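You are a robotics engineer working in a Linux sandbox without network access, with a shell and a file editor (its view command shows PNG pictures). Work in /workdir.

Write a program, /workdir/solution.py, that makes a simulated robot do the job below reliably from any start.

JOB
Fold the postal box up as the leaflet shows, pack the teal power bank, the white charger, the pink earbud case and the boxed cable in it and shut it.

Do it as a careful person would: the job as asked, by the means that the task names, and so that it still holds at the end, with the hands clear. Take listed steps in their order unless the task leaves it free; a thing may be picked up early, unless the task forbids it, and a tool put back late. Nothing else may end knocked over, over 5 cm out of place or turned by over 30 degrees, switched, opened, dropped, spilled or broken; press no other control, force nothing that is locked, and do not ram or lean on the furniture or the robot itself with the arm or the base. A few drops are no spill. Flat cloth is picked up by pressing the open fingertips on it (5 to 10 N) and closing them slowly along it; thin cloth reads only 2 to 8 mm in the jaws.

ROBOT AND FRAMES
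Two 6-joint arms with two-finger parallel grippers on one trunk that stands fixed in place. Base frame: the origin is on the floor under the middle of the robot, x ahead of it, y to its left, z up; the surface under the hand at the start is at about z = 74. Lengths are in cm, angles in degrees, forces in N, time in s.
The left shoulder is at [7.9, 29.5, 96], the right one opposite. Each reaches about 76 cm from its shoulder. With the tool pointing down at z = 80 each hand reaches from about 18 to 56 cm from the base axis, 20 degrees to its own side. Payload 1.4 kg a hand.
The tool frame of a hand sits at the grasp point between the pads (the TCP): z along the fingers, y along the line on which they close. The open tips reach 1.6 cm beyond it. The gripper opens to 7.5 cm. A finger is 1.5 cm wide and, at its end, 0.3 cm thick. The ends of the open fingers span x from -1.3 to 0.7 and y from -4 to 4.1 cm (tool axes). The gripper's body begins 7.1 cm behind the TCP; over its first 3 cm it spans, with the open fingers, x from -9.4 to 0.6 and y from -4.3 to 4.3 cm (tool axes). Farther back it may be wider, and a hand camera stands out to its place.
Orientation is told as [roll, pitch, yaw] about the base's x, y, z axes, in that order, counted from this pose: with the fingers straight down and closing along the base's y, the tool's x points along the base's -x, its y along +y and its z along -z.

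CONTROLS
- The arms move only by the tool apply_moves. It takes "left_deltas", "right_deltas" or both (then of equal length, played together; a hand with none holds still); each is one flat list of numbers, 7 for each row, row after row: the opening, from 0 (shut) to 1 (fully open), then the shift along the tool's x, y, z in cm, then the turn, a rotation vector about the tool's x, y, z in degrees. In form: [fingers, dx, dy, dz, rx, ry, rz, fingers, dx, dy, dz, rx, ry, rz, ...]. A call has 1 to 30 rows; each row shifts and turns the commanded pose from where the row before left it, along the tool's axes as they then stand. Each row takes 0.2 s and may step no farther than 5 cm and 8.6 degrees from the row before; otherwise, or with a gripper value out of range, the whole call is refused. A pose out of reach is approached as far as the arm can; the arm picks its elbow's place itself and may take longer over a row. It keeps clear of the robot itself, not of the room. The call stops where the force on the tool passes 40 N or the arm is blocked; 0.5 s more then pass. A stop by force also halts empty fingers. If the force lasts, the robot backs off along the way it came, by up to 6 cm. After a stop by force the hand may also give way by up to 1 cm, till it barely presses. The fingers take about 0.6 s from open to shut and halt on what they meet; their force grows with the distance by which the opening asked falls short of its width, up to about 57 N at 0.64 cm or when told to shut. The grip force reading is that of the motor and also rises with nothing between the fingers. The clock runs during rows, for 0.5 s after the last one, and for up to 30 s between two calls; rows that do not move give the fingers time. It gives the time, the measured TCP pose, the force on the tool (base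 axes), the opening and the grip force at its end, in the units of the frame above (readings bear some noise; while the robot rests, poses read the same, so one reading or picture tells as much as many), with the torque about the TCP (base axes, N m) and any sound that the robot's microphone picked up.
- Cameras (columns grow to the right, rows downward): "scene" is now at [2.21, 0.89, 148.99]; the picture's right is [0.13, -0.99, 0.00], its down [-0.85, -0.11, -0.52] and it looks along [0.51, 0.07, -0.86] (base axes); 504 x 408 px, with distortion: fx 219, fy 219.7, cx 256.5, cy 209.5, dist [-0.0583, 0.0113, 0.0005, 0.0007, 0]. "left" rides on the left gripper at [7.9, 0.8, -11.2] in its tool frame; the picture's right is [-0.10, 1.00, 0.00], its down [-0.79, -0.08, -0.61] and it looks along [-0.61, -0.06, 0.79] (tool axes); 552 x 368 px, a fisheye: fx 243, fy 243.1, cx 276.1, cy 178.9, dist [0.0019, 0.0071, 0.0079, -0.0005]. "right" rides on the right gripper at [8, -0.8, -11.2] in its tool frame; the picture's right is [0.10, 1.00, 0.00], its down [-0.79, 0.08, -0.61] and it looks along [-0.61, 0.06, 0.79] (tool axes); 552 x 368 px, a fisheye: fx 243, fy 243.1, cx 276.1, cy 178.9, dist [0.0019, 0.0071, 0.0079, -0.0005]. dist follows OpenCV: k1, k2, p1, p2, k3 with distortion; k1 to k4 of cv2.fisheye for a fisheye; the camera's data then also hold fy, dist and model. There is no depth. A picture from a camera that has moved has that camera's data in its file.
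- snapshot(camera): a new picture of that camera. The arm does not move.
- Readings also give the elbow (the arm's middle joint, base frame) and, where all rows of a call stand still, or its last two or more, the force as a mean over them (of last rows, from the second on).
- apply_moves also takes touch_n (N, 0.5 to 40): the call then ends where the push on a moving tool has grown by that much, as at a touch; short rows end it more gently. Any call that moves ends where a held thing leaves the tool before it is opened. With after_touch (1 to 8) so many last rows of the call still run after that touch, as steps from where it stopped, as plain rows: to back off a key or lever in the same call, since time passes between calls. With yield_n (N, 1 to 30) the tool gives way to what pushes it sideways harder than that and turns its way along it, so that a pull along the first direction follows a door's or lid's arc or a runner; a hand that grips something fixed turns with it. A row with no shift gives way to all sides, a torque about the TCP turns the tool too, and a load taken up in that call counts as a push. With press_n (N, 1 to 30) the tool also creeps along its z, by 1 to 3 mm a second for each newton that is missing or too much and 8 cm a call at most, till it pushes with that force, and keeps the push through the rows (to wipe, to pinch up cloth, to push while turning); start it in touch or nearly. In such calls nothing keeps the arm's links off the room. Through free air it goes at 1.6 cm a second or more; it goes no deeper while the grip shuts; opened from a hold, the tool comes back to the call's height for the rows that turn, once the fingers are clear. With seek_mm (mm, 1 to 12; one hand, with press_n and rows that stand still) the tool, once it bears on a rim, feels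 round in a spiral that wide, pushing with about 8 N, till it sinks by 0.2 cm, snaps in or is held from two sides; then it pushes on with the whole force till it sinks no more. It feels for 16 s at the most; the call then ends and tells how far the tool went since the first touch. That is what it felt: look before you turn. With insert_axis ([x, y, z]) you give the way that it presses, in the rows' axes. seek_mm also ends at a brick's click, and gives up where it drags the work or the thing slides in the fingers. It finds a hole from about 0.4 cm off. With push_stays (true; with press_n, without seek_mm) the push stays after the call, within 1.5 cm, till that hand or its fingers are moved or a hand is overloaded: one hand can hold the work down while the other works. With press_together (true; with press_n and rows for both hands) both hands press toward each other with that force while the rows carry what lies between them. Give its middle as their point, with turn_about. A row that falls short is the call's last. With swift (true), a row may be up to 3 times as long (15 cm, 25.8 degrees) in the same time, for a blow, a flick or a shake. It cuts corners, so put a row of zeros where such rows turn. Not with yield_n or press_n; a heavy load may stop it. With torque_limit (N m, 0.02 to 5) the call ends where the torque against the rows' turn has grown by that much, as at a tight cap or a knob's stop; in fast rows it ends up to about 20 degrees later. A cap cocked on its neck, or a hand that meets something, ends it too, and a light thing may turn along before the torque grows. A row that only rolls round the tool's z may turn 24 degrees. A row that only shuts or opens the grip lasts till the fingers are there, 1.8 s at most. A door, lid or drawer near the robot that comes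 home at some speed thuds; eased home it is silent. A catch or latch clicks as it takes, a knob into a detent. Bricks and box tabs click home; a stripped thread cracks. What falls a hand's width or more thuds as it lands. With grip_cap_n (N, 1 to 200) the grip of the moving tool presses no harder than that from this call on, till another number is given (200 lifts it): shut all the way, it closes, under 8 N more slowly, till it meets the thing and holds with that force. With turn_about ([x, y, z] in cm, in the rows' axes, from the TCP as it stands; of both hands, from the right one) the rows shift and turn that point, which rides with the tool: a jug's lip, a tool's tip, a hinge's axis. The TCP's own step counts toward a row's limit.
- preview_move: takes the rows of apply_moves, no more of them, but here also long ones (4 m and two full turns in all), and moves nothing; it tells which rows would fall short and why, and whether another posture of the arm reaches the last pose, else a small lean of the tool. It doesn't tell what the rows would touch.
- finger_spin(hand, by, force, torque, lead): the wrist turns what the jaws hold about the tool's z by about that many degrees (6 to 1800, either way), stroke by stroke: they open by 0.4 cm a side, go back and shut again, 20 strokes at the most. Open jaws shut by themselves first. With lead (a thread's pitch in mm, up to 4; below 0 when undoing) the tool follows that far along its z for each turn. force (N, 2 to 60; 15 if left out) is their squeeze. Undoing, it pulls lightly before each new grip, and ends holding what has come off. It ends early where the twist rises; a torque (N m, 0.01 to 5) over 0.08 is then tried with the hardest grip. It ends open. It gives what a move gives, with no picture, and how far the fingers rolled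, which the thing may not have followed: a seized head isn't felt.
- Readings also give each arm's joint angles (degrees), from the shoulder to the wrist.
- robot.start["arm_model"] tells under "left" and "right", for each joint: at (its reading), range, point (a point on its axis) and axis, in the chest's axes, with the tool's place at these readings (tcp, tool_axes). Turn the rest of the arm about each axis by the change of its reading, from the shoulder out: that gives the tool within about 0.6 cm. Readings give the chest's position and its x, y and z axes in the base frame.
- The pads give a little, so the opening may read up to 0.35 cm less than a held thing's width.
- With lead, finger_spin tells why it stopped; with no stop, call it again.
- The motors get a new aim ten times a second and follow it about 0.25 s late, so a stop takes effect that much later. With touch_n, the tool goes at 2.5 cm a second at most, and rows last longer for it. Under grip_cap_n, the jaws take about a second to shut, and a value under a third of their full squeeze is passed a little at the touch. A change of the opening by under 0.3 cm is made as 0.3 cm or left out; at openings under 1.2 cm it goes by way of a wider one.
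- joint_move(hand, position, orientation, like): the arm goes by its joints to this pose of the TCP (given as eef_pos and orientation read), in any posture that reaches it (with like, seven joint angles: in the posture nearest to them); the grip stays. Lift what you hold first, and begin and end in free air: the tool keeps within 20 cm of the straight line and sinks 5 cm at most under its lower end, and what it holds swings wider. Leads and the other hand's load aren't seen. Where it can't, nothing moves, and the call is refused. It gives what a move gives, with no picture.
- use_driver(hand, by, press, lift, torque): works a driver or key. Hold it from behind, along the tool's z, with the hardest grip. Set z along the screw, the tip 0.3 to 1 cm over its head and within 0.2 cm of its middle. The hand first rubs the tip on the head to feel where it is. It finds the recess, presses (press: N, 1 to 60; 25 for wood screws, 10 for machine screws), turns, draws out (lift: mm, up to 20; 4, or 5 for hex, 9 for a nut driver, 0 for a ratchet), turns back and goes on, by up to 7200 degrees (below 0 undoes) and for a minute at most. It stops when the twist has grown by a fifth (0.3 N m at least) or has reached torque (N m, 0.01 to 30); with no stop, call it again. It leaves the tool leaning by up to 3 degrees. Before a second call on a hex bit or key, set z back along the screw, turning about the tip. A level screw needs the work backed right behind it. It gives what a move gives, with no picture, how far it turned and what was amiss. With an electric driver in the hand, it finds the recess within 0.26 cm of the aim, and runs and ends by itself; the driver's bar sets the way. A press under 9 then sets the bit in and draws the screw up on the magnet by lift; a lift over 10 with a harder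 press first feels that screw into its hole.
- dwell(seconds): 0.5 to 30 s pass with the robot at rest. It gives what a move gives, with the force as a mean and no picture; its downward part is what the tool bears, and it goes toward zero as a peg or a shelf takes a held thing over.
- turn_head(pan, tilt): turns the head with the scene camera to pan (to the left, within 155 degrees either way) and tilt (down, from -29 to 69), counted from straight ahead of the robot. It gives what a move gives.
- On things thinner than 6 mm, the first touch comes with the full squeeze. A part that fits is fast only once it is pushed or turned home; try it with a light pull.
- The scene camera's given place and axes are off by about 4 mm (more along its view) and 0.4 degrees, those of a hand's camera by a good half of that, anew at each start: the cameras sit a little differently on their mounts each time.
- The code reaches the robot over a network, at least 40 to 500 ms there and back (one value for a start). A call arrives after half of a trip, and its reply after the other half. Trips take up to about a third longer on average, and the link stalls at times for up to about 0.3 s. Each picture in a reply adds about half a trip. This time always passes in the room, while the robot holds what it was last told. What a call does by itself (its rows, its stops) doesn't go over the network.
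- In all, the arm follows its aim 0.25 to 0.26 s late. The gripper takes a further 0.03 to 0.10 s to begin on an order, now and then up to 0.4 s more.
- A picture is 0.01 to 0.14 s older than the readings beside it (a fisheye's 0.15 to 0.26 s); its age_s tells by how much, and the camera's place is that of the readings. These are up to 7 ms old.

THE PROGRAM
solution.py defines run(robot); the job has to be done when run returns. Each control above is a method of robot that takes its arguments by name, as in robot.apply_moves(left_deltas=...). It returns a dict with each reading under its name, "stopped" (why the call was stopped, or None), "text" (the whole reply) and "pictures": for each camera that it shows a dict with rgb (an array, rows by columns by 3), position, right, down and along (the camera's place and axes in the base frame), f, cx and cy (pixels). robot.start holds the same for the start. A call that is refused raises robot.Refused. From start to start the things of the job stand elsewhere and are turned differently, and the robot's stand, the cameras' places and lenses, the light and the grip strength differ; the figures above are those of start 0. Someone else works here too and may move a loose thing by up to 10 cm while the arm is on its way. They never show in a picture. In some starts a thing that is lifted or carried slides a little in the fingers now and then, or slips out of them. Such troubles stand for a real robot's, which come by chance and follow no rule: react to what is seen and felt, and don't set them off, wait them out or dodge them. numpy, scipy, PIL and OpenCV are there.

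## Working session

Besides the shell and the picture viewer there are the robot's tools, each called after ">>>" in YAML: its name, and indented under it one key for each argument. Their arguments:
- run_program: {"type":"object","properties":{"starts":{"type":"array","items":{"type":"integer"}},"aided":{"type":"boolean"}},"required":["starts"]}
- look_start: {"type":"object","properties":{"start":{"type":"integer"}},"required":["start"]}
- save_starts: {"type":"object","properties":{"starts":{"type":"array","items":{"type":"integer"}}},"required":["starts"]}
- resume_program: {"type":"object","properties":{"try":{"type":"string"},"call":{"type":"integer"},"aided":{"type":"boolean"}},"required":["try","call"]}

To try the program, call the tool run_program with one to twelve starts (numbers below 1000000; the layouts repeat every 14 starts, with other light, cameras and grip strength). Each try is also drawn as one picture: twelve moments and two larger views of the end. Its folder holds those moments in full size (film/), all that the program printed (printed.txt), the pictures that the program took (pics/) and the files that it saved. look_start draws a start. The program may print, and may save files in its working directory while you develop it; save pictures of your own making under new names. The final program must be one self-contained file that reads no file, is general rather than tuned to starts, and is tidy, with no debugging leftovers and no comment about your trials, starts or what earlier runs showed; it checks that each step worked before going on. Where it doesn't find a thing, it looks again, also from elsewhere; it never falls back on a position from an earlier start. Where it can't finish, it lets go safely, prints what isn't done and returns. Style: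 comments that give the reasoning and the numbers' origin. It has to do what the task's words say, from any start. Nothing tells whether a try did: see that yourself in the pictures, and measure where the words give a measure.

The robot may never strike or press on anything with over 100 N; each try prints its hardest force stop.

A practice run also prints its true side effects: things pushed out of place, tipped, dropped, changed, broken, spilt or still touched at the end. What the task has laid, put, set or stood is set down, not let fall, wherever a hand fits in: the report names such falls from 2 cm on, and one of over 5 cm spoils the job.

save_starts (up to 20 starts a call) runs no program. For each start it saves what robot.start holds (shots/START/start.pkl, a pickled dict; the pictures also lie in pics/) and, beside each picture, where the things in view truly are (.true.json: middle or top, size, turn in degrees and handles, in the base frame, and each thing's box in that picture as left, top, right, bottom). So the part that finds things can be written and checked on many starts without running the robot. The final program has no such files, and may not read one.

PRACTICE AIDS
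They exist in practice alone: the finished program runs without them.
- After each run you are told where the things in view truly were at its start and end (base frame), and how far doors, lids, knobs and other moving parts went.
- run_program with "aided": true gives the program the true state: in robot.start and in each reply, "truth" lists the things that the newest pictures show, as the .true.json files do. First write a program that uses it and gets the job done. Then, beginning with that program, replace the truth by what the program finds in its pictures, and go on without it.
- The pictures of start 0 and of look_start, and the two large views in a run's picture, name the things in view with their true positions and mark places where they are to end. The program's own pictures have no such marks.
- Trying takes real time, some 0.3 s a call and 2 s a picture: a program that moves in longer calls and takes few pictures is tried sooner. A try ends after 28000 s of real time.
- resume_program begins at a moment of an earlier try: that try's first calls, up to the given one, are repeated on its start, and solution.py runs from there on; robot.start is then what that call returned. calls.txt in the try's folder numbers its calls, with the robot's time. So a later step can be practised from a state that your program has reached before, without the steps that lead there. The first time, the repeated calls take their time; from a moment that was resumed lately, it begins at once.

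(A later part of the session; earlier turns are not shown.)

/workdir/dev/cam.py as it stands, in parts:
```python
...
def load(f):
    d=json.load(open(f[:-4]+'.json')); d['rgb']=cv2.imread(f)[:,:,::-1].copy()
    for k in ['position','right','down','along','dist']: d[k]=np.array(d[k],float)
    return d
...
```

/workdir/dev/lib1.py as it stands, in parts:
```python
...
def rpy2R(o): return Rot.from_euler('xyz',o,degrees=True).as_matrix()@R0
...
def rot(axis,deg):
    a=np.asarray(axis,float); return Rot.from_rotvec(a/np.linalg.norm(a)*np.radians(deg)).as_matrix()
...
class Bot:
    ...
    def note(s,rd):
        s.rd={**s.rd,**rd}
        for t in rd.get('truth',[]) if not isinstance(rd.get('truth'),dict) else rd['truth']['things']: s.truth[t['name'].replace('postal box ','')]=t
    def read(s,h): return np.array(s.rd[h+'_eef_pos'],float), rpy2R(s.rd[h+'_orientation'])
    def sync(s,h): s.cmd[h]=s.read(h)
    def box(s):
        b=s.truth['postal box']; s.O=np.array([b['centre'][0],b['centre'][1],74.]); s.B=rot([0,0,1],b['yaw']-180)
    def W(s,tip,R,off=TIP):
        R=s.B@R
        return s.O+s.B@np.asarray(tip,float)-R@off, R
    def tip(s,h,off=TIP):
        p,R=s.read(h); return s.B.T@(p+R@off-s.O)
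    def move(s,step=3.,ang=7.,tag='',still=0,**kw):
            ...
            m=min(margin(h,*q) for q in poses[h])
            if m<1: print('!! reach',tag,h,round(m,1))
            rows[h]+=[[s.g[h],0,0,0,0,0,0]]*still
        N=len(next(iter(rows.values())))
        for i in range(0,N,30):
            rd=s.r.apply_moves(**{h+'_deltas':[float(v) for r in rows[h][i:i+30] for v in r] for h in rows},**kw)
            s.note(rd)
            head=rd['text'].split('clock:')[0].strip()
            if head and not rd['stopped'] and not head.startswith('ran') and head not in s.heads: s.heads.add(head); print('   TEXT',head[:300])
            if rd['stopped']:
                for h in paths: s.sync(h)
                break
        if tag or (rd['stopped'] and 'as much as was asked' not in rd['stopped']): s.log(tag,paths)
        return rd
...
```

>>> resume_program:
  try: "runs/017_start0"
  call: 35
  aided: true

```text
start 0: the program ran to its end; ended at 172 s after 28 calls; force stops 1, the hardest at 44 N; side effects: return box is still touched; picture: runs/021_start0/film.png
truly, at the start (base frame, cm): postal box middle [42.1, -12.9, 74.1], turned 176.0 degrees; teal power bank middle [62.7, 11.8, 75.7], turned 148.0 degrees; postal box inside top [42.0, -13.1, 74.3], turned 176.0 degrees; white charger middle [55.9, 16.0, 75.7], turned 148.0 degrees; pink earbud case middle [49.6, 20.0, 75.7], turned 148.0 degrees; boxed cable middle [42.8, 24.2, 75.6], turned 148.0 degrees; postal box right side middle [30.5, -12.1, 74.1], turned to 0.0 degrees (shut 90.0, open 0.0); postal box right front ear middle [31.3, -0.9, 74.1], turned to -0.0 degrees (shut 90.0, open 0.0); postal box front wall middle [42.8, -1.8, 74.1], turned to -0.0 degrees (shut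 90.0, open 0.0); postal box wall top middle [43.0, 0.9, 74.1], turned to -0.0 degrees (shut 90.0, open 0.0); postal box inner wall middle [43.2, 3.6, 74.1], turned to 0.0 degrees (shut 90.0, open 0.0); postal box right back ear middle [29.8, -23.1, 74.1], turned to 0.0 degrees (shut 90.0, open 0.0); postal box back wall middle [41.3, -23.9, 74.1], turned to -0.0 degrees (shut 90.0, open 0.0); work tray middle [52.9, 18.4, 74.3], turned 148.0 degrees; postal box left side middle [53.6, -13.7, 74.1], turned to 0.0 degrees (shut 90.0, open 0.0); postal box left front ear middle [54.4, -2.5, 74.1], turned to -0.0 degrees (shut 90.0, open 0.0)
truly, at the end (base frame, cm): postal box middle [46.9, -15.0, 74.1], turned -173.0 degrees; postal box inside top [47.0, -15.2, 74.3], turned -173.0 degrees; white charger middle [55.9, 16.0, 75.7], turned 148.0 degrees; postal box front wall middle [45.6, -4.0, 74.2], turned to 0.0 degrees (shut 90.0, open 0.0); postal box right side middle [35.8, -16.4, 75.4], turned to 30.0 degrees (shut 90.0, open 0.0); postal box wall top middle [45.2, -1.3, 74.2], turned to -0.0 degrees (shut 90.0, open 0.0); postal box inner wall middle [44.9, 1.4, 74.2], turned to -0.0 degrees (shut 90.0, open 0.0); postal box left front ear middle [57.0, -2.4, 74.2], turned to 0.1 degrees (shut 90.0, open 0.0); postal box left side middle [58.4, -13.6, 74.2], turned to 0.5 degrees (shut 90.0, open 0.0); postal box right front ear middle [34.4, -5.3, 75.3], turned to -0.0 degrees (shut 90.0, open 0.0); postal box right back ear middle [37.2, -27.4, 75.3], turned to 0.0 degrees (shut 90.0, open 0.0); postal box back wall middle [48.3, -26.0, 74.1], turned to 0.0 degrees (shut 90.0, open 0.0); postal box left back ear middle [59.8, -24.5, 74.2], turned to 0.8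 degrees (shut 90.0, open 0.0); postal box right lid wing middle [39.2, -38.1, 74.2], turned to 0.1 degrees (shut 90.0, open 0.0); work tray middle [52.9, 18.4, 74.3], turned 148.0 degrees; postal box lid middle [49.6, -36.5, 74.1], turned to -0.0 degrees (shut 90.0, open 0.0)
truly, parts that move: postal box right side turns from 90 (shut) to 0 (open) degrees: 0 at the start, 0 to 100.1 on the way, 30 at the end; postal box right front ear turns from 90 (shut) to 0 (open) degrees: -0 at the start, -0 to -0 on the way, -0 at the end; postal box front wall turns from 90 (shut) to 0 (open) degrees: -0 at the start, -0 to 0.1 on the way, 0 at the end; postal box wall top turns from 90 (shut) to 0 (open) degrees: -0 at the start, -0 to -0 on the way, -0 at the end; postal box inner wall turns from 90 (shut) to 0 (open) degrees: 0 at the start, 0 to 0 on the way, -0 at the end; postal box right back ear turns from 90 (shut) to 0 (open) degrees: 0 at the start, 0 to 0 on the way, 0 at the end; postal box back wall turns from 90 (shut) to 0 (open) degrees: -0 at the start, -0.1 to 0.1 on the way, 0 at the end; postal box left side turns from 90 (shut) to 0 (open) degrees: 0 at the start, 0 to 0.6 on the way, 0.5 at the end
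edge [-10.8  -3.3   1.3] F [-0.2, 0.2, 0.8] w 3.0 a 24.5 [40.4, -14.2]
close [-10.8  -3.4   1.4] F [0.1, 0.2, -1.0] w 1.92 a 29.6 [40.5, -14.3]
close [-10.7  -3.6   1.8] F [-1.2, 0.6, -1.1] w 1.08 a 37.9 [40.7, -14.5]
close [-9.9 -3.6  2.5] F [0.1, -0.4, -1.0] w 0.24 a 53.8 [40.7, -14.6]
roll75 [-9.3 -3.6  3. ] F [-4.7, 1.1, 9.5] w 0.24 a 70.4 [40.7, -14.6]
roll90 [-8.7 -3.5  3.4] F [-3.2, -0.2, 19.2] w 0.24 a 85.4 [40.7, -14.6]
roll105 [-8.1 -3.4  3.6] F [2.1, 3.7, 21.8] w 0.24 a 100.1 [40.7, -14.7]
open [-8.4 -3.5  2.8] F [0.1, -0.2, 0.6] w 6.78 a 52.7 [40.8, -14.7]
up [-8.2 -3.3  3.8] F [0.2, -0.3, -1.5] w 6.78 a 48.4 [40.8, -14.7]
 t=91.1 | r cmd [-13.98  -4.    -0.07] tip [-13.98  -4.    -0.07] F [-1.6, -0.3, 3.4] w 0.0 stopped in row 6 (right hand): the force on the tool passed its limit at 44 N (the readings are from after the stop); the commanded pose is now the measured one
top120 [-8.3 -4.4  2.6] F [-1.0, 0.4, -0.8] w 0.0 a 64.2 [43.6, -14.9]
  rest 45.3 45.3
top135 [-8.2 -4.6  2.1] F [-3.4, -0.4, 2.6] w 0.0 a 34.3 [45.4, -15.0]
  rest 38.0 38.0
top150 [-7.7 -4.4  1.6] F [-3.2, -0.4, 3.1] w 0.0 a 19.7 [46.2, -15.0]
  rest 33.4 33.4
top165 [-7.5 -4.5  0.9] F [-2.8, -0.7, 2.0] w 0.0 a 14.2 [46.7, -15.0]
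  rest 32.1 32.1
top180 [-7.3 -4.4  0.2] F [-3.6, -0.7, 3.1] w 0.0 a 8.9 [47.0, -15.0]
  rest 29.9 29.9
  rest 30.0
```

```bash
cd /workdir; head -5 runs/021_start0/printed.txt | cut -c1-300; sed -n 35,60p runs/021_start0/calls.txt | cut -c1-300
```

```text
edge [-10.8  -3.3   1.3] F [-0.2, 0.2, 0.8] w 3.0 a 24.5 [40.4, -14.2]
close [-10.8  -3.4   1.4] F [0.1, 0.2, -1.0] w 1.92 a 29.6 [40.5, -14.3]
close [-10.7  -3.6   1.8] F [-1.2, 0.6, -1.1] w 1.08 a 37.9 [40.7, -14.5]
close [-9.9 -3.6  2.5] F [0.1, -0.4, -1.0] w 0.24 a 53.8 [40.7, -14.6]
roll75 [-9.3 -3.6  3. ] F [-4.7, 1.1, 9.5] w 0.24 a 70.4 [40.7, -14.6]
35 68.6 s apply_moves
36 68.7 s snapshot
37 71.0 s apply_moves
38 73.4 s apply_moves
39 75.5 s apply_moves
40 78.1 s apply_moves
41 80.2 s apply_moves
42 82.2 s apply_moves
43 84.2 s apply_moves
44 86.3 s apply_moves
45 88.5 s apply_moves
46 89.3 s apply_moves
47 91.1 s apply_moves
48 95.2 s apply_moves
49 97.6 s apply_moves
50 101.2 s dwell
51 103.8 s apply_moves
52 106.7 s apply_moves
53 110.3 s dwell
54 113.5 s apply_moves
55 116.5 s apply_moves
56 120.2 s dwell
57 123.4 s apply_moves
58 126.8 s apply_moves
59 130.4 s dwell
60 134.3 s apply_moves
```

View /workdir/runs/021_start0/film.png

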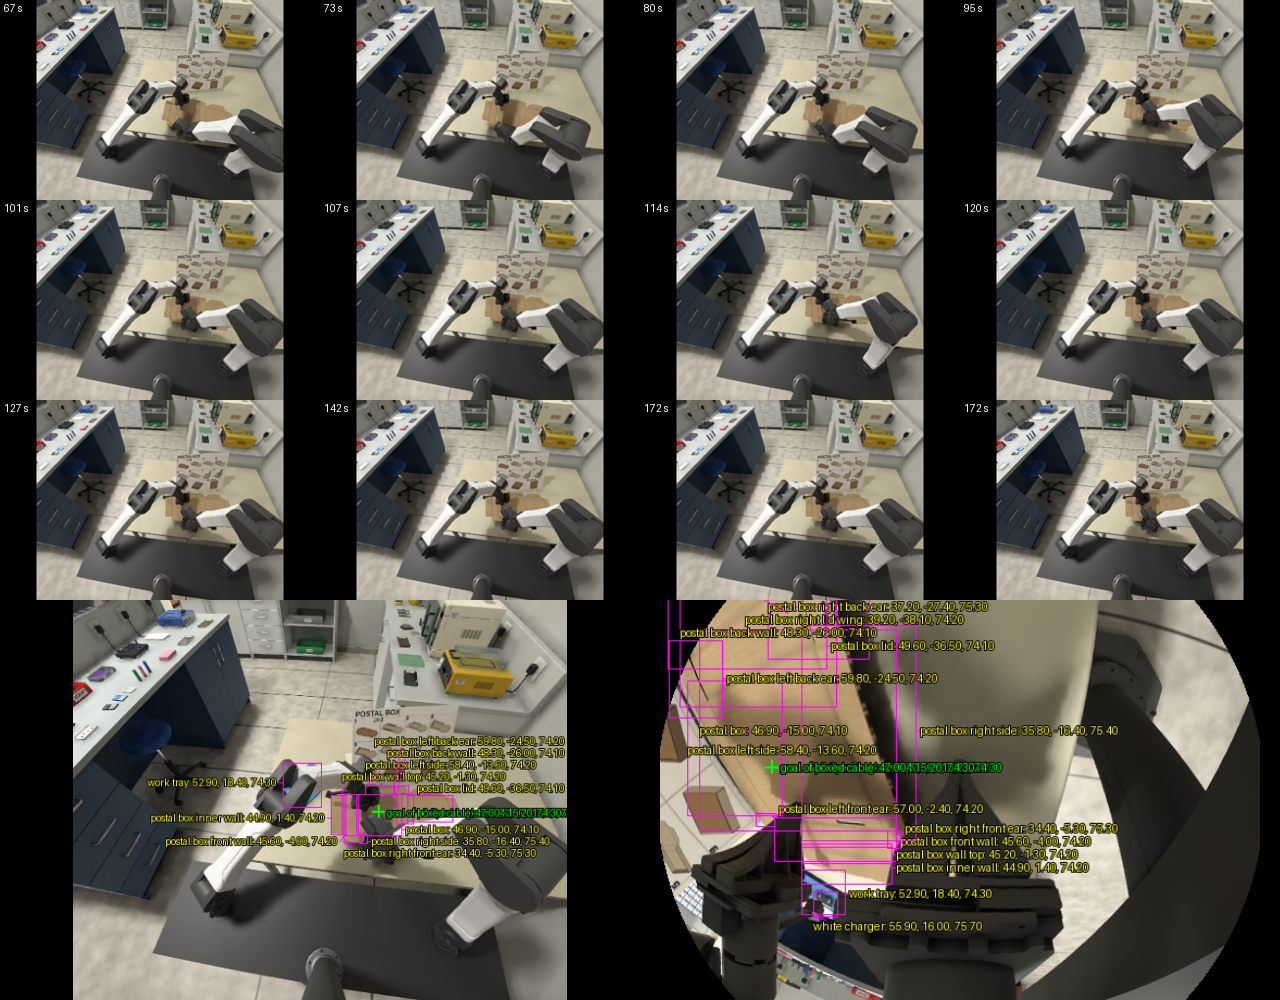

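```bash
cd /workdir; python - <<'EOF'
s=open('dev/lib1.py').read()
s=s.replace("""            if head and not rd['stopped'] and not head.startswith('ran') and head not in s.heads: s.heads.add(head); print('   TEXT',head[:300])
            if rd['stopped']:""","""            short=any(k in head for k in ('out of reach','would meet','short'))
            if short: print('   TEXT',tag,head[:300])
            if rd['stopped'] or short:""")
open('dev/lib1.py','w').write(s)
EOF
cat dev/lib1.py > solution.py; cat >> solution.py <<'EOF'
def run(robot):
    b=Bot(robot); b.g['right']=0.9; b.note(robot.snapshot(camera='right')); b.box()
    def RR(lean): return rot([0,1,0],lean)@rpy2R([0,0,90])
    def st(tag):
        rd=b.rd; w=rd['right_gripper_width']
        print(tag,b.tip('right').round(1),'F',rd['right_ft_force'],'w',w,'a',b.truth['right side']['now'],b.truth['postal box']['centre'][:2])
    R=RR(-10)
    rd=b.move(right=b.W([-10,-4,7],R)); st('up'); print(rd['text'][:200])
    b.move(right=[(*b.W([-15,-4,7],R),0),b.W([-14,-4,1.6],R)],grip_cap_n=200); st('down')
    def arc2(a,r): return [-8.9-r*np.cos(np.radians(a)),-4,0.3+r*np.sin(np.radians(a))]
    R=RR(-25)
    b.move(right=b.W(arc2(30,2.8),R)); st('in')
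    for top in [120,135,150,165,180,195]:
        b.move(right=[b.W(arc2(a,2.8),R) for a in np.arange(50,top+1,10)]+[b.W(arc2(top,2.8),R)],step=0.5); st(f'top{top}')
        b.move(right=[b.W(arc2(a,2.8),R) for a in np.arange(top,24,-10)],step=0.7); a1=b.truth['right side']['now']
        b.note(robot.dwell(seconds=3)); print('  rest',a1,b.truth['right side']['now'])
    b.note(robot.dwell(seconds=30)); print('  rest',b.truth['right side']['now'])
EOF
```

```text
(no output)
```

>>> resume_program:
  try: "runs/021_start0"
  call: 45
  aided: true

```text
start 0: the program ran to its end; ended at 186 s after 23 calls; force stops 0; side effects: return box is still touched; picture: runs/022_start0/film.png
truly, at the start (base frame, cm): postal box middle [42.1, -12.9, 74.1], turned 176.0 degrees; teal power bank middle [62.7, 11.8, 75.7], turned 148.0 degrees; postal box inside top [42.0, -13.1, 74.3], turned 176.0 degrees; white charger middle [55.9, 16.0, 75.7], turned 148.0 degrees; pink earbud case middle [49.6, 20.0, 75.7], turned 148.0 degrees; boxed cable middle [42.8, 24.2, 75.6], turned 148.0 degrees; postal box right side middle [30.5, -12.1, 74.1], turned to 0.0 degrees (shut 90.0, open 0.0); postal box right front ear middle [31.3, -0.9, 74.1], turned to -0.0 degrees (shut 90.0, open 0.0); postal box front wall middle [42.8, -1.8, 74.1], turned to -0.0 degrees (shut 90.0, open 0.0); postal box wall top middle [43.0, 0.9, 74.1], turned to -0.0 degrees (shut 90.0, open 0.0); postal box inner wall middle [43.2, 3.6, 74.1], turned to 0.0 degrees (shut 90.0, open 0.0); postal box right back ear middle [29.8, -23.1, 74.1], turned to 0.0 degrees (shut 90.0, open 0.0); postal box back wall middle [41.3, -23.9, 74.1], turned to -0.0 degrees (shut 90.0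, open 0.0); work tray middle [52.9, 18.4, 74.3], turned 148.0 degrees; postal box left side middle [53.6, -13.7, 74.1], turned to 0.0 degrees (shut 90.0, open 0.0); postal box left front ear middle [54.4, -2.5, 74.1], turned to -0.0 degrees (shut 90.0, open 0.0)
truly, at the end (base frame, cm): postal box middle [42.8, -16.4, 74.1], turned -176.0 degrees; teal power bank middle [62.7, 11.8, 75.7], turned 148.0 degrees; postal box inside top [42.8, -16.6, 74.3], turned -176.0 degrees; white charger middle [55.9, 16.0, 75.7], turned 148.0 degrees; postal box right side middle [32.1, -17.3, 76.0], turned to 48.4 degrees (shut 90.0, open 0.0); postal box front wall middle [41.9, -5.4, 74.2], turned to 0.1 degrees (shut 90.0, open 0.0); postal box left front ear middle [53.4, -4.3, 74.2], turned to 0.1 degrees (shut 90.0, open 0.0); postal box wall top middle [41.7, -2.7, 74.2], turned to -0.0 degrees (shut 90.0, open 0.0); postal box left side middle [54.3, -15.5, 74.2], turned to 0.3 degrees (shut 90.0, open 0.0); postal box right front ear middle [31.2, -6.1, 75.9], turned to -0.0 degrees (shut 90.0, open 0.0); postal box inner wall middle [41.5, 0.0, 74.2], turned to -0.0 degrees (shut 90.0, open 0.0); postal box right back ear middle [33.0, -28.3, 75.9], turned to 0.0 degrees (shut 90.0, open 0.0); postal box back wall middle [43.7, -27.5, 74.1], turned to 0.0 degrees (shut 90.0, open 0.0); postal box left back ear middle [55.2, -26.5, 74.2], turned to 0.7 degrees (shut 90.0, open 0.0); postal box right lid wing middle [34.0, -39.1, 74.2], turned to 0.1 degrees (shut 90.0, open 0.0); postal box lid middle [44.5, -38.0, 74.2], turned to -0.0 degrees (shut 90.0, open 0.0)
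truly, parts that move: postal box right side turns from 90 (shut) to 0 (open) degrees: 0 at the start, 0 to 100.1 on the way, 48.4 at the end; postal box right front ear turns from 90 (shut) to 0 (open) degrees: -0 at the start, -0 to -0 on the way, -0 at the end; postal box front wall turns from 90 (shut) to 0 (open) degrees: -0 at the start, -0 to 0.1 on the way, 0.1 at the end; postal box wall top turns from 90 (shut) to 0 (open) degrees: -0 at the start, -0 to -0 on the way, -0 at the end; postal box inner wall turns from 90 (shut) to 0 (open) degrees: 0 at the start, 0 to 0 on the way, -0 at the end; postal box right back ear turns from 90 (shut) to 0 (open) degrees: 0 at the start, 0 to 0 on the way, 0 at the end; postal box back wall turns from 90 (shut) to 0 (open) degrees: -0 at the start, -0 to 0.1 on the way, 0 at the end; postal box left side turns from 90 (shut) to 0 (open) degrees: 0 at the start, 0 to 0.3 on the way, 0.3 at the end
up [-9.8 -3.8  6.9] F [1.2, 0.6, 0.7] w 6.78 a 48.4 [40.8, -14.7]
clock: 90.1
left_eef_pos: [45.94, -9.02, 76.01]
left_orientation: [-0.1, -36.9, -93.9]
left_ft_force: [-0.3, 5.3, 14.8]
left_still pressing with: 15
left_ft_torque: [0.04, 0.05, 0.0]
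left_gripper_widt
down [-13.9  -3.6   1.3] F [0.5, 0.0, 0.4] w 0.0 a 48.4 [40.8, -14.7]
in [-11.3  -3.8   1.3] F [-1.3, 0.6, 2.0] w 0.0 a 49.9 [40.8, -14.7]
top120 [-8.5 -4.6  2.1] F [-4.6, -1.0, 1.6] w 0.0 a 78.4 [41.4, -15.3]
  rest 48.4 48.4
top135 [-7.9 -4.5  1.7] F [-4.2, -0.2, 0.8] w 0.0 a 80.0 [41.9, -15.8]
  rest 48.4 48.4
top150 [-7.4 -4.4  1.1] F [-5.5, -0.1, -0.2] w 0.0 a 82.4 [42.2, -16.0]
  rest 48.4 48.4
top165 [-7.2 -4.4  0.6] F [-4.6, -1.0, 2.8] w 0.0 a 84.1 [42.4, -16.1]
  rest 48.4 48.4
top180 [-6.9 -4.4 -0.1] F [-3.4, 0.0, 2.0] w 0.0 a 85.6 [42.6, -16.2]
  rest 48.4 48.4
top195 [-6.7 -4.4 -0.5] F [-12.2, 3.3, 20.7] w 0.0 a 85.3 [42.8, -16.3]
  rest 48.4 48.4
  rest 48.4
```

```bash
cd /workdir; cat dev/lib1.py > solution.py; cat >> solution.py <<'EOF'
def run(robot):
    b=Bot(robot); b.g['right']=0; b.note(robot.snapshot(camera='right')); b.box()
    def RR(lean): return rot([0,1,0],lean)@rpy2R([0,0,90])
    def st(tag):
        rd=b.rd; w=rd['right_gripper_width']
        print(tag,b.tip('right').round(1),'F',rd['right_ft_force'],'w',w,'a',b.truth['right side']['now'],b.truth['postal box']['centre'][:2])
    RL=rot([1,0,0],-35)@rpy2R([0,0,-90])
    b.move(left=[b.W([5,5,6],RL),b.W([0,20,12],RL)])
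    def pose(a,r=2.0,ex=0): 
        return b.W([-8.9-r*np.cos(np.radians(a)),-3.5,0.8+ex+r*np.sin(np.radians(a))],RR(a-90))
    for a in (115,125,132):
        b.move(right=[pose(x,2.3) for x in np.arange(a-5,a+1,5)],ang=3,still=2); st(f'roll{a}')
    b.move(right=[pose(x,2.3) for x in np.arange(125,79,-5)],ang=3); st('back')
    b.move(right=(*b.cmd['right'],0.6),still=5); st('open')
    R=RR(-10)
    b.move(right=b.W([-11,-4,8],R)); st('up'); b.box()
    b.move(left=[b.W([0,7,6],RL),b.W([0,7,1.5],RL)])
    b.move(left=b.W([0,7,0.2],RL),step=0.3)
    b.move(left=b.cmd['left'],still=6,press_n=25,push_stays=True,insert_axis=[float(v) for v in b.cmd['left'][1].T@[0,0,-1]],tag='press'); b.box()
    R=rot([1,0,0],25)@RR(-20)
    b.move(right=[(*b.W([-15,-2,7],R),0),b.W([-14,-2,2.6],R)],grip_cap_n=200); st('down')
    def arc2(a,r): return [-8.4-r*np.cos(np.radians(a)),-2,0.3+r*np.sin(np.radians(a))]
    for top in [130,150,165,180,190]:
        b.move(right=[b.W(arc2(a,3.7),R) for a in np.arange(50,top+1,10)]+[b.W(arc2(top,3.7),R)],step=0.5,still=2); st(f'top{top}')
        b.move(right=[b.W(arc2(a,3.7),R) for a in np.arange(top,34,-10)],step=0.7); a1=b.truth['right side']['now']
        b.note(robot.dwell(seconds=3)); print('  rest',a1,b.truth['right side']['now']); b.box()
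    b.note(robot.dwell(seconds=30)); print('  rest',b.truth['right side']['now'])
EOF
```

```text
(no output)
```

>>> resume_program:
  try: "runs/021_start0"
  call: 44
  aided: true

```text
start 0: the program ran to its end; ended at 207 s after 30 calls; force stops 1, the hardest at 40 N; side effects: return box is still touched; picture: runs/023_start0/film.png
truly, at the start (base frame, cm): postal box middle [42.1, -12.9, 74.1], turned 176.0 degrees; teal power bank middle [62.7, 11.8, 75.7], turned 148.0 degrees; postal box inside top [42.0, -13.1, 74.3], turned 176.0 degrees; white charger middle [55.9, 16.0, 75.7], turned 148.0 degrees; pink earbud case middle [49.6, 20.0, 75.7], turned 148.0 degrees; boxed cable middle [42.8, 24.2, 75.6], turned 148.0 degrees; postal box right side middle [30.5, -12.1, 74.1], turned to 0.0 degrees (shut 90.0, open 0.0); postal box right front ear middle [31.3, -0.9, 74.1], turned to -0.0 degrees (shut 90.0, open 0.0); postal box front wall middle [42.8, -1.8, 74.1], turned to -0.0 degrees (shut 90.0, open 0.0); postal box wall top middle [43.0, 0.9, 74.1], turned to -0.0 degrees (shut 90.0, open 0.0); postal box inner wall middle [43.2, 3.6, 74.1], turned to 0.0 degrees (shut 90.0, open 0.0); postal box right back ear middle [29.8, -23.1, 74.1], turned to 0.0 degrees (shut 90.0, open 0.0); postal box back wall middle [41.3, -23.9, 74.1], turned to -0.0 degrees (shut 90.0, open 0.0); work tray middle [52.9, 18.4, 74.3], turned 148.0 degrees; postal box left side middle [53.6, -13.7, 74.1], turned to 0.0 degrees (shut 90.0, open 0.0); postal box left front ear middle [54.4, -2.5, 74.1], turned to -0.0 degrees (shut 90.0, open 0.0)
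truly, at the end (base frame, cm): postal box middle [38.9, -14.8, 74.1], turned 178.0 degrees; teal power bank middle [62.7, 11.8, 75.7], turned 148.0 degrees; postal box inside top [38.9, -15.0, 74.3], turned 178.0 degrees; white charger middle [55.9, 16.0, 75.7], turned 148.0 degrees; postal box front wall middle [39.3, -3.7, 74.2], turned to 0.1 degrees (shut 90.0, open 0.0); postal box right side middle [28.2, -14.5, 76.0], turned to 50.8 degrees (shut 90.0, open 0.0); postal box wall top middle [39.3, -1.0, 74.2], turned to -0.0 degrees (shut 90.0, open 0.0); postal box left front ear middle [50.8, -3.9, 74.2], turned to 0.1 degrees (shut 90.0, open 0.0); postal box left side middle [50.5, -15.2, 74.2], turned to 0.4 degrees (shut 90.0, open 0.0); postal box inner wall middle [39.4, 1.7, 74.2], turned to -0.0 degrees (shut 90.0, open 0.0); postal box right back ear middle [27.9, -25.5, 76.0], turned to 0.0 degrees (shut 90.0, open 0.0); postal box right front ear middle [28.6, -3.2, 76.0], turned to -0.0 degrees (shut 90.0, open 0.0); postal box back wall middle [38.6, -25.9, 74.1], turned to 0.0 degrees (shut 90.0, open 0.0); postal box left back ear middle [50.1, -26.2, 74.2], turned to 0.5 degrees (shut 90.0, open 0.0); postal box right lid wing middle [27.7, -36.4, 74.2], turned to 0.1 degrees (shut 90.0, open 0.0); postal box lid middle [38.3, -36.4, 74.2], turned to -0.0 degrees (shut 90.0, open 0.0)
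truly, parts that move: postal box right side turns from 90 (shut) to 0 (open) degrees: 0 at the start, 0 to 100.3 on the way, 50.8 at the end; postal box right front ear turns from 90 (shut) to 0 (open) degrees: -0 at the start, -0 to -0 on the way, -0 at the end; postal box front wall turns from 90 (shut) to 0 (open) degrees: -0 at the start, -0 to 0.1 on the way, 0.1 at the end; postal box wall top turns from 90 (shut) to 0 (open) degrees: -0 at the start, -0 to -0 on the way, -0 at the end; postal box inner wall turns from 90 (shut) to 0 (open) degrees: 0 at the start, 0 to 0 on the way, -0 at the end; postal box right back ear turns from 90 (shut) to 0 (open) degrees: 0 at the start, 0 to 0 on the way, 0 at the end; postal box back wall turns from 90 (shut) to 0 (open) degrees: -0 at the start, -0 to 0.1 on the way, 0 at the end; postal box left side turns from 90 (shut) to 0 (open) degrees: 0 at the start, 0 to 0.5 on the way, 0.4 at the end
roll115 [-8.4 -3.   3.6] F [1.6, 2.9, 23.3] w 0.24 a 100.2 [40.7, -14.7]
roll125 [-8.4 -3.   3.6] F [1.7, 1.9, 22.1] w 0.24 a 100.3 [40.7, -14.7]
roll132 [-8.4 -3.   3.6] F [1.9, 4.0, 22.7] w 0.24 a 100.3 [40.7, -14.7]
back [-10.4  -2.9   2.4] F [3.4, -0.7, -1.2] w 0.24 a 50.8 [40.7, -14.7]
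open [-10.5  -2.7   2.2] F [0.2, 0.4, 0.6] w 4.48 a 50.8 [40.7, -14.7]
up [-14.1  -3.2   5.7] F [0.1, 0.5, -0.6] w 4.48 a 50.8 [40.7, -14.7]
 t=100.6 | l cmd [5.4 3.1 1.1] tip [5.4 3.1 1.1] F [0.8, -0.5, 4.2] w 0.0 stopped in row 3 (left hand): the force on the tool passed its limit at 40 N (the readings are from after the stop); the commanded pose is now the measured one
press t=107.9 | l cmd [-0.   7.   0.2] tip [1.32 5.89 0.47] F [-1.1, 7.0, 25.7] w 0.0 
down [-12.4  -2.5   5.9] F [4.9, -0.7, 0.9] w 0.0 a 50.8 [38.9, -14.4]
top130 [-5.8 -2.9  8.4] F [-0.5, 0.4, -0.8] w 0.0 a 50.8 [38.9, -14.5]
  rest 50.8 50.8
top150 [-4.7 -3.3  7.8] F [-0.5, 0.3, 0.1] w 0.0 a 50.8 [38.9, -14.5]
  rest 50.8 50.8
top165 [-4.  -3.7  7.2] F [-1.5, 0.4, -0.4] w 0.0 a 50.8 [38.9, -14.6]
  rest 50.8 50.8
top180 [-3.6 -4.   6.4] F [-1.1, 1.0, 1.0] w 0.0 a 50.8 [38.9, -14.6]
  rest 50.8 50.8
top190 [-3.5 -4.2  5.8] F [0.2, 0.3, 0.8] w 0.0 a 50.8 [38.9, -14.7]
  rest 50.8 50.8
  rest 50.8
```

```bash
cd /workdir; cat dev/lib1.py > solution.py; cat >> solution.py <<'EOF'
def run(robot):
    b=Bot(robot); b.g['right']=0; b.note(robot.snapshot(camera='right')); b.box()
    RL=rot([1,0,0],-35)@rpy2R([0,0,-90])
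    rd=b.move(left=[b.W([5,5,6],RL),b.W([0,20,12],RL)]); print(rd['text']); print(rd['stopped'], [k for k in rd if not k.startswith(('left','right'))])
    b.sync('left'); p,R=b.cmd['left']
    rd=b.move(left=(p+[0,2,1],R)); print(rd['text'][:300])
EOF
```

```text
(no output)
```

>>> resume_program:
  try: "runs/021_start0"
  call: 44
  aided: true

```text
start 0: the program ran to its end; ended at 88 s after 3 calls; force stops 0; side effects: return box is still touched; return box right side is still touched; picture: runs/024_start0/film.png
truly, at the start (base frame, cm): postal box middle [42.1, -12.9, 74.1], turned 176.0 degrees; teal power bank middle [62.7, 11.8, 75.7], turned 148.0 degrees; postal box inside top [42.0, -13.1, 74.3], turned 176.0 degrees; white charger middle [55.9, 16.0, 75.7], turned 148.0 degrees; pink earbud case middle [49.6, 20.0, 75.7], turned 148.0 degrees; boxed cable middle [42.8, 24.2, 75.6], turned 148.0 degrees; postal box right side middle [30.5, -12.1, 74.1], turned to 0.0 degrees (shut 90.0, open 0.0); postal box right front ear middle [31.3, -0.9, 74.1], turned to -0.0 degrees (shut 90.0, open 0.0); postal box front wall middle [42.8, -1.8, 74.1], turned to -0.0 degrees (shut 90.0, open 0.0); postal box wall top middle [43.0, 0.9, 74.1], turned to -0.0 degrees (shut 90.0, open 0.0); postal box inner wall middle [43.2, 3.6, 74.1], turned to 0.0 degrees (shut 90.0, open 0.0); postal box right back ear middle [29.8, -23.1, 74.1], turned to 0.0 degrees (shut 90.0, open 0.0); postal box back wall middle [41.3, -23.9, 74.1], turned to -0.0 degrees (shut 90.0, open 0.0); work tray middle [52.9, 18.4, 74.3], turned 148.0 degrees; postal box left side middle [53.6, -13.7, 74.1], turned to 0.0 degrees (shut 90.0, open 0.0);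 postal box left front ear middle [54.4, -2.5, 74.1], turned to -0.0 degrees (shut 90.0, open 0.0)
truly, at the end (base frame, cm): postal box middle [40.7, -14.7, 74.1], turned 176.0 degrees; postal box inside top [40.7, -14.8, 74.3], turned 176.0 degrees; pink earbud case middle [49.6, 20.0, 75.7], turned 148.0 degrees; postal box right side middle [32.0, -14.0, 76.5], turned to 100.2 degrees (shut 90.0, open 0.0); postal box front wall middle [41.6, -3.6, 74.2], turned to 0.1 degrees (shut 90.0, open 0.0); postal box left front ear middle [53.1, -4.3, 74.2], turned to 0.1 degrees (shut 90.0, open 0.0); postal box right back ear middle [31.2, -25.0, 76.5], turned to 0.0 degrees (shut 90.0, open 0.0); postal box wall top middle [41.8, -0.9, 74.2], turned to -0.0 degrees (shut 90.0, open 0.0); postal box left side middle [52.3, -15.6, 74.2], turned to 0.3 degrees (shut 90.0, open 0.0); postal box inner wall middle [42.0, 1.8, 74.2], turned to -0.0 degrees (shut 90.0, open 0.0); postal box back wall middle [39.9, -25.7, 74.1], turned to 0.1 degrees (shut 90.0, open 0.0); postal box right front ear middle [32.9, -2.8, 76.5], turned to -0.0 degrees (shut 90.0, open 0.0); postal box left back ear middle [51.4, -26.5, 74.2], turned to 0.8 degrees (shut 90.0, open 0.0); postal box right lid wing middle [28.5, -35.7, 74.2], turned to 0.1 degrees (shut 90.0, open 0.0); postal box lid middle [39.1, -36.2, 74.2], turned to -0.1 degrees (shut 90.0, open 0.0); postal box left lid wing middle [49.6, -37.4, 74.2], turned to 0.0 degrees (shut 90.0, open 0.0)
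truly, parts that move: postal box right side turns from 90 (shut) to 0 (open) degrees: 0 at the start, 0 to 100.2 on the way, 100.2 at the end; postal box right front ear turns from 90 (shut) to 0 (open) degrees: -0 at the start, -0 to -0 on the way, -0 at the end; postal box front wall turns from 90 (shut) to 0 (open) degrees: -0 at the start, -0 to 0.1 on the way, 0.1 at the end; postal box wall top turns from 90 (shut) to 0 (open) degrees: -0 at the start, -0 to -0 on the way, -0 at the end; postal box inner wall turns from 90 (shut) to 0 (open) degrees: 0 at the start, 0 to 0 on the way, -0 at the end; postal box right back ear turns from 90 (shut) to 0 (open) degrees: 0 at the start, 0 to 0 on the way, 0 at the end; postal box back wall turns from 90 (shut) to 0 (open) degrees: -0 at the start, -0 to 0.1 on the way, 0.1 at the end; postal box left side turns from 90 (shut) to 0 (open) degrees: 0 at the start, 0 to 0.3 on the way, 0.3 at the end
clock: 87.2
left_eef_pos: [45.97, -9.08, 76.14]
left_orientation: [0.0, -36.9, -93.9]
left_ft_force: [-1.0, 4.4, 10.3]
left_ft_torque: [0.01, 0.03, -0.04]
left_gripper_width: 0.0
left_grip_force: 43.6
left_joint angles: [38.9, 62.9, 0.0, 62.2, 31.7, 60.5, -48.9]
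left_elbow: [25.81, 14.01, 108.0]
left hand out of reach, approached as far as the arm can: row 1 (row 1: the arm would meet the other arm; short by 2.1 cm and 1.0 degrees)
right_eef_pos: [32.48, -17.12, 79.12]
right_orientation: [14.6, 0.7, 86.4]
right_ft_force: [2.2, 3.5, 22.3]
right_ft_torque: [0.09, -0.12, 0.29]
right_gripper_width: 0.24
right_grip_force: 24.1
right_joint angles: [29.1, 34.7, 0.0, 106.5, 51.5, 82.8, -58.0]
right_elbow: [20.91, -21.7, 117.71]
left joints allow a turn about the tool's z of: [30.0, -150.0]
chest position: [-0.03, 0.01, 96.0]
chest axes: [[1.0, 0.0, 0.0004], [0.0, 1.0, -0.0003], [-0.0004, 0.0003, 1.0]]
head pan, tilt: [7.5, 58.8]
None ['stopped', 'text', 'clock', 'chest position', 'chest axes', 'head pan, tilt', 'truth', 'pictures']
clock: 88.1
left_eef_pos: [45.97, -9.08, 76.14]
left_orientation: [0.0, -36.9, -94.0]
left_ft_force: [-1.0, 4.4, 9.8]
left_ft_torque: [0.03, 0.04, 0.02]
left_gripper_width: 0.0
left_grip_force: 43.3
left_joint angles: [38.9, 62.9, 0.0, 62.2, 31.7, 60.5, -48.9]
left_elbow: [25.81, 14.01, 108.0]
left
```

```bash
cd /workdir; python - <<'EOF'
s=open('dev/lib1.py').read()
s=s.replace("""            short=any(k in head for k in ('out of reach','would meet','short'))
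            if short: print('   TEXT',tag,head[:300])""","""            short=[l for l in rd['text'].split('\\n') if 'out of reach' in l]
            if short: print('   TEXT',tag,short[0][:6],short[0].split('can:')[-1][:120])""")
open('dev/lib1.py','w').write(s)
EOF
cat dev/lib1.py > solution.py; cat >> solution.py <<'EOF'
def run(robot):
    b=Bot(robot); b.g['right']=0; b.note(robot.snapshot(camera='right')); b.box()
    def RR(lean): return rot([0,1,0],lean)@rpy2R([0,0,90])
    def st(tag):
        rd=b.rd; w=rd['right_gripper_width']
        print(tag,b.tip('right').round(1),'F',rd['right_ft_force'],'w',w,'a',b.truth['right side']['now'],b.truth['postal box']['centre'][:2])
    RL=rot([1,0,0],-35)@rpy2R([0,0,-90])
    b.move(left=[b.W([5,5,6],RL),b.W([0,20,12],RL)])
    def pose(a,r=2.0,ex=0): 
        return b.W([-8.9-r*np.cos(np.radians(a)),-3.5,0.7+ex+r*np.sin(np.radians(a))],RR(a-90))
    a0=60
    for a in (90,110,125,135):
        b.move(right=[pose(x,2.3) for x in np.arange(a0,a+1,5)],ang=3,still=2); st(f'roll{a}'); a0=a
    b.move(right=[pose(x,2.3) for x in np.arange(120,69,-5)],ang=3); st('back')
    b.move(right=(*b.cmd['right'],0.6),still=5); st('open')
    R=RR(-20)
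    b.move(right=b.W([-12,-4,8],R)); st('up'); b.box()
    b.move(left=[b.W([2,7,6],RL),b.W([2,7,1.5],RL)])
    b.move(left=b.W([2,7,0.2],RL),step=0.3)
    b.move(left=b.cmd['left'],still=6,press_n=25,push_stays=True,insert_axis=[float(v) for v in b.cmd['left'][1].T@[0,0,-1]],tag='press'); b.box()
    R=rot([1,0,0],25)@RR(-20)
    b.move(right=[(*b.W([-15,-3,7],R),0),b.W([-14,-3,2.6],R)],grip_cap_n=200); st('down')
    def arc2(a,r): return [-8.4-r*np.cos(np.radians(a)),-3,0.3+r*np.sin(np.radians(a))]
    for top in [130,150,165,180,190]:
        b.move(right=[b.W(arc2(a,3.7),R) for a in np.arange(50,top+1,10)]+[b.W(arc2(top,3.7),R)],step=0.5,still=2); st(f'top{top}')
        b.move(right=[b.W(arc2(a,3.7),R) for a in np.arange(top,34,-10)],step=0.7); a1=b.truth['right side']['now']
        b.note(robot.dwell(seconds=3)); print('  rest',a1,b.truth['right side']['now']); b.box()
    b.note(robot.dwell(seconds=30)); print('  rest',b.truth['right side']['now'])
EOF
```

```text
(no output)
```

>>> resume_program:
  try: "runs/021_start0"
  call: 41
  aided: true

```text
start 0: the program ran to its end; ended at 207 s after 29 calls; force stops 2, the hardest at 47 N; side effects: return box is still touched; picture: runs/025_start0/film.png
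truly, at the start (base frame, cm): postal box middle [42.1, -12.9, 74.1], turned 176.0 degrees; teal power bank middle [62.7, 11.8, 75.7], turned 148.0 degrees; postal box inside top [42.0, -13.1, 74.3], turned 176.0 degrees; white charger middle [55.9, 16.0, 75.7], turned 148.0 degrees; pink earbud case middle [49.6, 20.0, 75.7], turned 148.0 degrees; boxed cable middle [42.8, 24.2, 75.6], turned 148.0 degrees; postal box right side middle [30.5, -12.1, 74.1], turned to 0.0 degrees (shut 90.0, open 0.0); postal box right front ear middle [31.3, -0.9, 74.1], turned to -0.0 degrees (shut 90.0, open 0.0); postal box front wall middle [42.8, -1.8, 74.1], turned to -0.0 degrees (shut 90.0, open 0.0); postal box wall top middle [43.0, 0.9, 74.1], turned to -0.0 degrees (shut 90.0, open 0.0); postal box inner wall middle [43.2, 3.6, 74.1], turned to 0.0 degrees (shut 90.0, open 0.0); postal box right back ear middle [29.8, -23.1, 74.1], turned to 0.0 degrees (shut 90.0, open 0.0); postal box back wall middle [41.3, -23.9, 74.1], turned to -0.0 degrees (shut 90.0, open 0.0); work tray middle [52.9, 18.4, 74.3], turned 148.0 degrees; postal box left side middle [53.6, -13.7, 74.1], turned to 0.0 degrees (shut 90.0, open 0.0); postal box left front ear middle [54.4, -2.5, 74.1], turned to -0.0 degrees (shut 90.0, open 0.0)
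truly, at the end (base frame, cm): postal box middle [42.4, -16.6, 74.1], turned 171.0 degrees; postal box inside top [42.4, -16.8, 74.3], turned 171.0 degrees; white charger middle [55.9, 16.0, 75.7], turned 148.0 degrees; boxed cable middle [42.8, 24.2, 75.6], turned 148.0 degrees; postal box front wall middle [44.2, -5.7, 74.2], turned to 0.9 degrees (shut 90.0, open 0.0); postal box wall top middle [44.6, -3.0, 74.2], turned to -0.1 degrees (shut 90.0, open 0.0); postal box right side middle [33.5, -15.2, 76.6], turned to 92.9 degrees (shut 90.0, open 0.0); postal box right back ear middle [30.1, -25.1, 76.6], turned to -41.1 degrees (shut 90.0, open 0.0); postal box inner wall middle [45.0, -0.3, 74.3], turned to -0.1 degrees (shut 90.0, open 0.0); postal box left front ear middle [55.6, -7.4, 74.2], turned to 0.3 degrees (shut 90.0, open 0.0); postal box right front ear middle [33.3, -4.5, 76.6], turned to -41.1 degrees (shut 90.0, open 0.0); postal box left side middle [53.8, -18.5, 74.2], turned to 0.3 degrees (shut 90.0, open 0.0); postal box back wall middle [40.6, -27.6, 74.1], turned to -0.0 degrees (shut 90.0, open 0.0); postal box right lid wing middle [28.4, -36.6, 74.2], turned to 0.1 degrees (shut 90.0, open 0.0); postal box left back ear middle [52.0, -29.4, 74.2], turned to 1.0 degrees (shut 90.0, open 0.0); postal box lid middle [38.9, -38.0, 74.1], turned to -0.0 degrees (shut 90.0, open 0.0)
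truly, parts that move: postal box right side turns from 90 (shut) to 0 (open) degrees: 0 at the start, 0 to 160.7 on the way, 92.9 at the end; postal box right front ear turns from 90 (shut) to 0 (open) degrees: -0 at the start, -78.2 to -0 on the way, -41.1 at the end; postal box front wall turns from 90 (shut) to 0 (open) degrees: -0 at the start, -0 to 0.9 on the way, 0.9 at the end; postal box wall top turns from 90 (shut) to 0 (open) degrees: -0 at the start, -0.1 to -0 on the way, -0.1 at the end; postal box inner wall turns from 90 (shut) to 0 (open) degrees: 0 at the start, -0.1 to 0 on the way, -0.1 at the end; postal box right back ear turns from 90 (shut) to 0 (open) degrees: 0 at the start, -78.2 to 0 on the way, -41.1 at the end; postal box back wall turns from 90 (shut) to 0 (open) degrees: -0 at the start, -0 to 1.1 on the way, -0 at the end; postal box left side turns from 90 (shut) to 0 (open) degrees: 0 at the start, 0 to 0.3 on the way, 0.3 at the end
roll90 [-8.2 -3.3  3.2] F [-1.7, 2.0, 9.3] w 0.24 a 82.9 [41.9, -15.5]
roll110 [-7.6 -3.3  3.6] F [4.2, 2.6, 22.5] w 0.24 a 102.5 [41.9, -15.5]
roll125 [-8.4 -3.4  3.8] F [3.9, 0.5, 12.8] w 0.24 a 122.4 [39.5, -15.8]
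!! reach  right -1.9
roll135 [-8.3 -3.4  3.7] F [2.3, 0.5, 9.1] w 0.24 a 133.0 [38.8, -15.7]
back [-10.1  -4.1   2.8] F [-1.1, 0.7, 3.4] w 0.24 a 67.6 [40.5, -16.5]
open [-9.8 -3.3  2.7] F [0.3, -0.2, -0.6] w 4.48 a 68.0 [40.7, -16.5]
up [-12.3  -3.8   7.5] F [0.5, -0.1, -0.3] w 4.48 a 68.0 [40.7, -16.5]
press t=108.5 | l cmd [2.  7.  0.2] tip [1.52 6.91 0.49] F [-3.1, 9.5, 24.7] w 0.0 
down [-14.2  -2.7   2.4] F [0.1, 0.4, 0.3] w 0.0 a 68.0 [40.7, -16.5]
top130 [-6.7 -3.   2.7] F [-2.0, -0.2, 2.4] w 0.0 a 123.9 [40.7, -16.5]
  rest 71.1 71.1
top150 [-5.8 -2.9  1.8] F [-5.2, -2.1, 8.6] w 0.0 a 141.7 [40.7, -16.6]
  rest 77.7 77.7
top165 [-5.3 -2.9  1. ] F [-6.9, -1.7, 10.7] w 0.0 a 156.2 [40.8, -16.7]
  rest 84.9 84.9
 t=154.2 | r cmd [-4.75 -2.74  0.84] tip [-4.75 -2.74  0.84] F [-6.2, -3.5, 14.9] w 0.05 stopped in row 30 (right hand): the force on the tool passed its limit at 47 N (the readings are from after the stop); the commanded pose is now the measured one
top180 [-4.8 -2.7  0.8] F [-6.2, -3.5, 14.9] w 0.05 a 160.7 [40.9, -16.7]
  rest 90.3 90.3
 t=168.2 | r cmd [-4.78 -2.81  0.91] tip [-4.78 -2.81  0.91] F [-1.8, 0.3, 6.5] w 0.0 stopped in row 29 (right hand): the force on the tool passed its limit at 41 N (the readings are from after the stop); the commanded pose is now the measured one
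top190 [-4.8 -2.8  0.9] F [-1.8, 0.3, 6.5] w 0.0 a 159.2 [41.6, -16.6]
  rest 93.0 93.0
  rest 92.9
```

```bash
cd /workdir; cat > dev/lay.py <<'EOF'
import json,glob,numpy as np
def things(i):
    T={}
    for f in glob.glob(f'/workdir/shots/{i}/pics/*.true.json'):
        for t in json.load(open(f))['things']: T[t['name']]=t
    return T
if __name__=='__main__':
  for i in range(14):
    T=things(i); b=T['postal box']; tr=T.get('work tray')
    s=f"{i:2d} box {b['centre'][:2]} {(b['yaw'])%360-180:4.0f} tray {tr['centre'][:2] if tr else None} {tr['yaw'] if tr else ''} "
    for n in ('teal power bank','white charger','pink earbud case','boxed cable'):
        s+=f" {n[:4]} {T[n]['centre'][:2] if n in T else None}"
    s+=' '+str([(n,T[n]['centre'],T[n].get('yaw'),T[n].get('size')) for n in T if not n.startswith('postal') and n not in('teal power bank','white charger','pink earbud case','boxed cable','work tray')])
    print(s, b['size'])
EOF
python dev/lay.py
```

```text
 0 box [42.1, -12.9]   -4 tray [52.9, 18.4] 148.0  teal [62.7, 11.8] whit [55.9, 16.0] pink [49.6, 20.0] boxe [42.8, 24.2] [] [18.3, 17.3, 0.3]
 1 box [35.1, -6.6]   16 tray None   teal [55.1, 28.7] whit [47.3, 27.3] pink [40.0, 26.1] boxe [32.1, 24.8] [] [18.3, 17.3, 0.3]
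 2 box [35.9, -11.2]   21 tray None   teal [39.8, 27.6] whit [47.0, 24.1] pink [53.6, 20.8] boxe [60.8, 17.3] [] [18.3, 17.3, 0.3]
 3 box [48.0, -6.6]    2 tray [61.2, 25.6] 24.0  teal [50.2, 21.2] whit [57.5, 24.5] pink [64.3, 27.4] boxe [71.6, 30.6] [] [18.3, 17.3, 0.3]
 4 box [44.1, -13.5]   -6 tray [49.5, 18.2] 169.0  teal [61.0, 15.6] whit [53.1, 17.0] pink [45.9, 18.5] boxe [38.0, 20.1] [] [18.3, 17.3, 0.3]
 5 box [49.1, -19.5]  -22 tray [47.7, 14.9] 148.0  teal [57.5, 8.3] whit [50.6, 12.5] pink [44.4, 16.5] boxe [37.6, 20.8] [] [18.3, 17.3, 0.3]
 6 box [45.8, -15.0]    2 tray None   teal [52.9, 14.8] whit [60.8, 15.6] pink [68.2, 16.1] boxe [76.2, 16.8] [] [18.3, 17.3, 0.3]
 7 box [44.7, -15.3]  -18 tray None   teal [32.6, 18.9] whit [40.5, 20.3] pink [47.8, 21.4] boxe [55.7, 22.7] [] [18.3, 17.3, 0.3]
 8 box [37.4, -21.5]  -13 tray None   teal [68.8, 14.3] whit [60.9, 12.8] pink [53.6, 11.7] boxe [45.7, 10.3] [] [18.3, 17.3, 0.3]
 9 box [44.7, -12.9]   -6 tray [49.8, 19.9] 163.0  teal [60.9, 16.0] whit [53.3, 18.3] pink [46.2, 20.6] boxe [38.6, 23.0] [] [18.3, 17.3, 0.3]
10 box [50.4, -7.2]    3 tray [48.4, 27.2] -29.0  teal [38.3, 33.2] whit [45.3, 29.4] pink [51.8, 25.8] boxe [58.8, 22.0] [] [18.3, 17.3, 0.3]
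11 box [52.5, -20.7]   -7 tray None   teal [68.8, 9.2] whit [60.8, 9.4] pink [53.5, 9.8] boxe [45.5, 10.1] [] [18.3, 17.3, 0.3]
12 box [47.2, -18.1]   12 tray [53.5, 13.9] 160.0  teal [64.5, 9.5] whit [57.0, 12.1] pink [50.0, 14.7] boxe [42.5, 17.4] [] [18.3, 17.3, 0.3]
13 box [36.2, -5.5]    2 tray [48.6, 24.1] 155.0  teal [59.1, 18.7] whit [51.8, 22.0] pink [45.1, 25.3] boxe [37.9, 28.7] [] [18.3, 17.3, 0.3]
```

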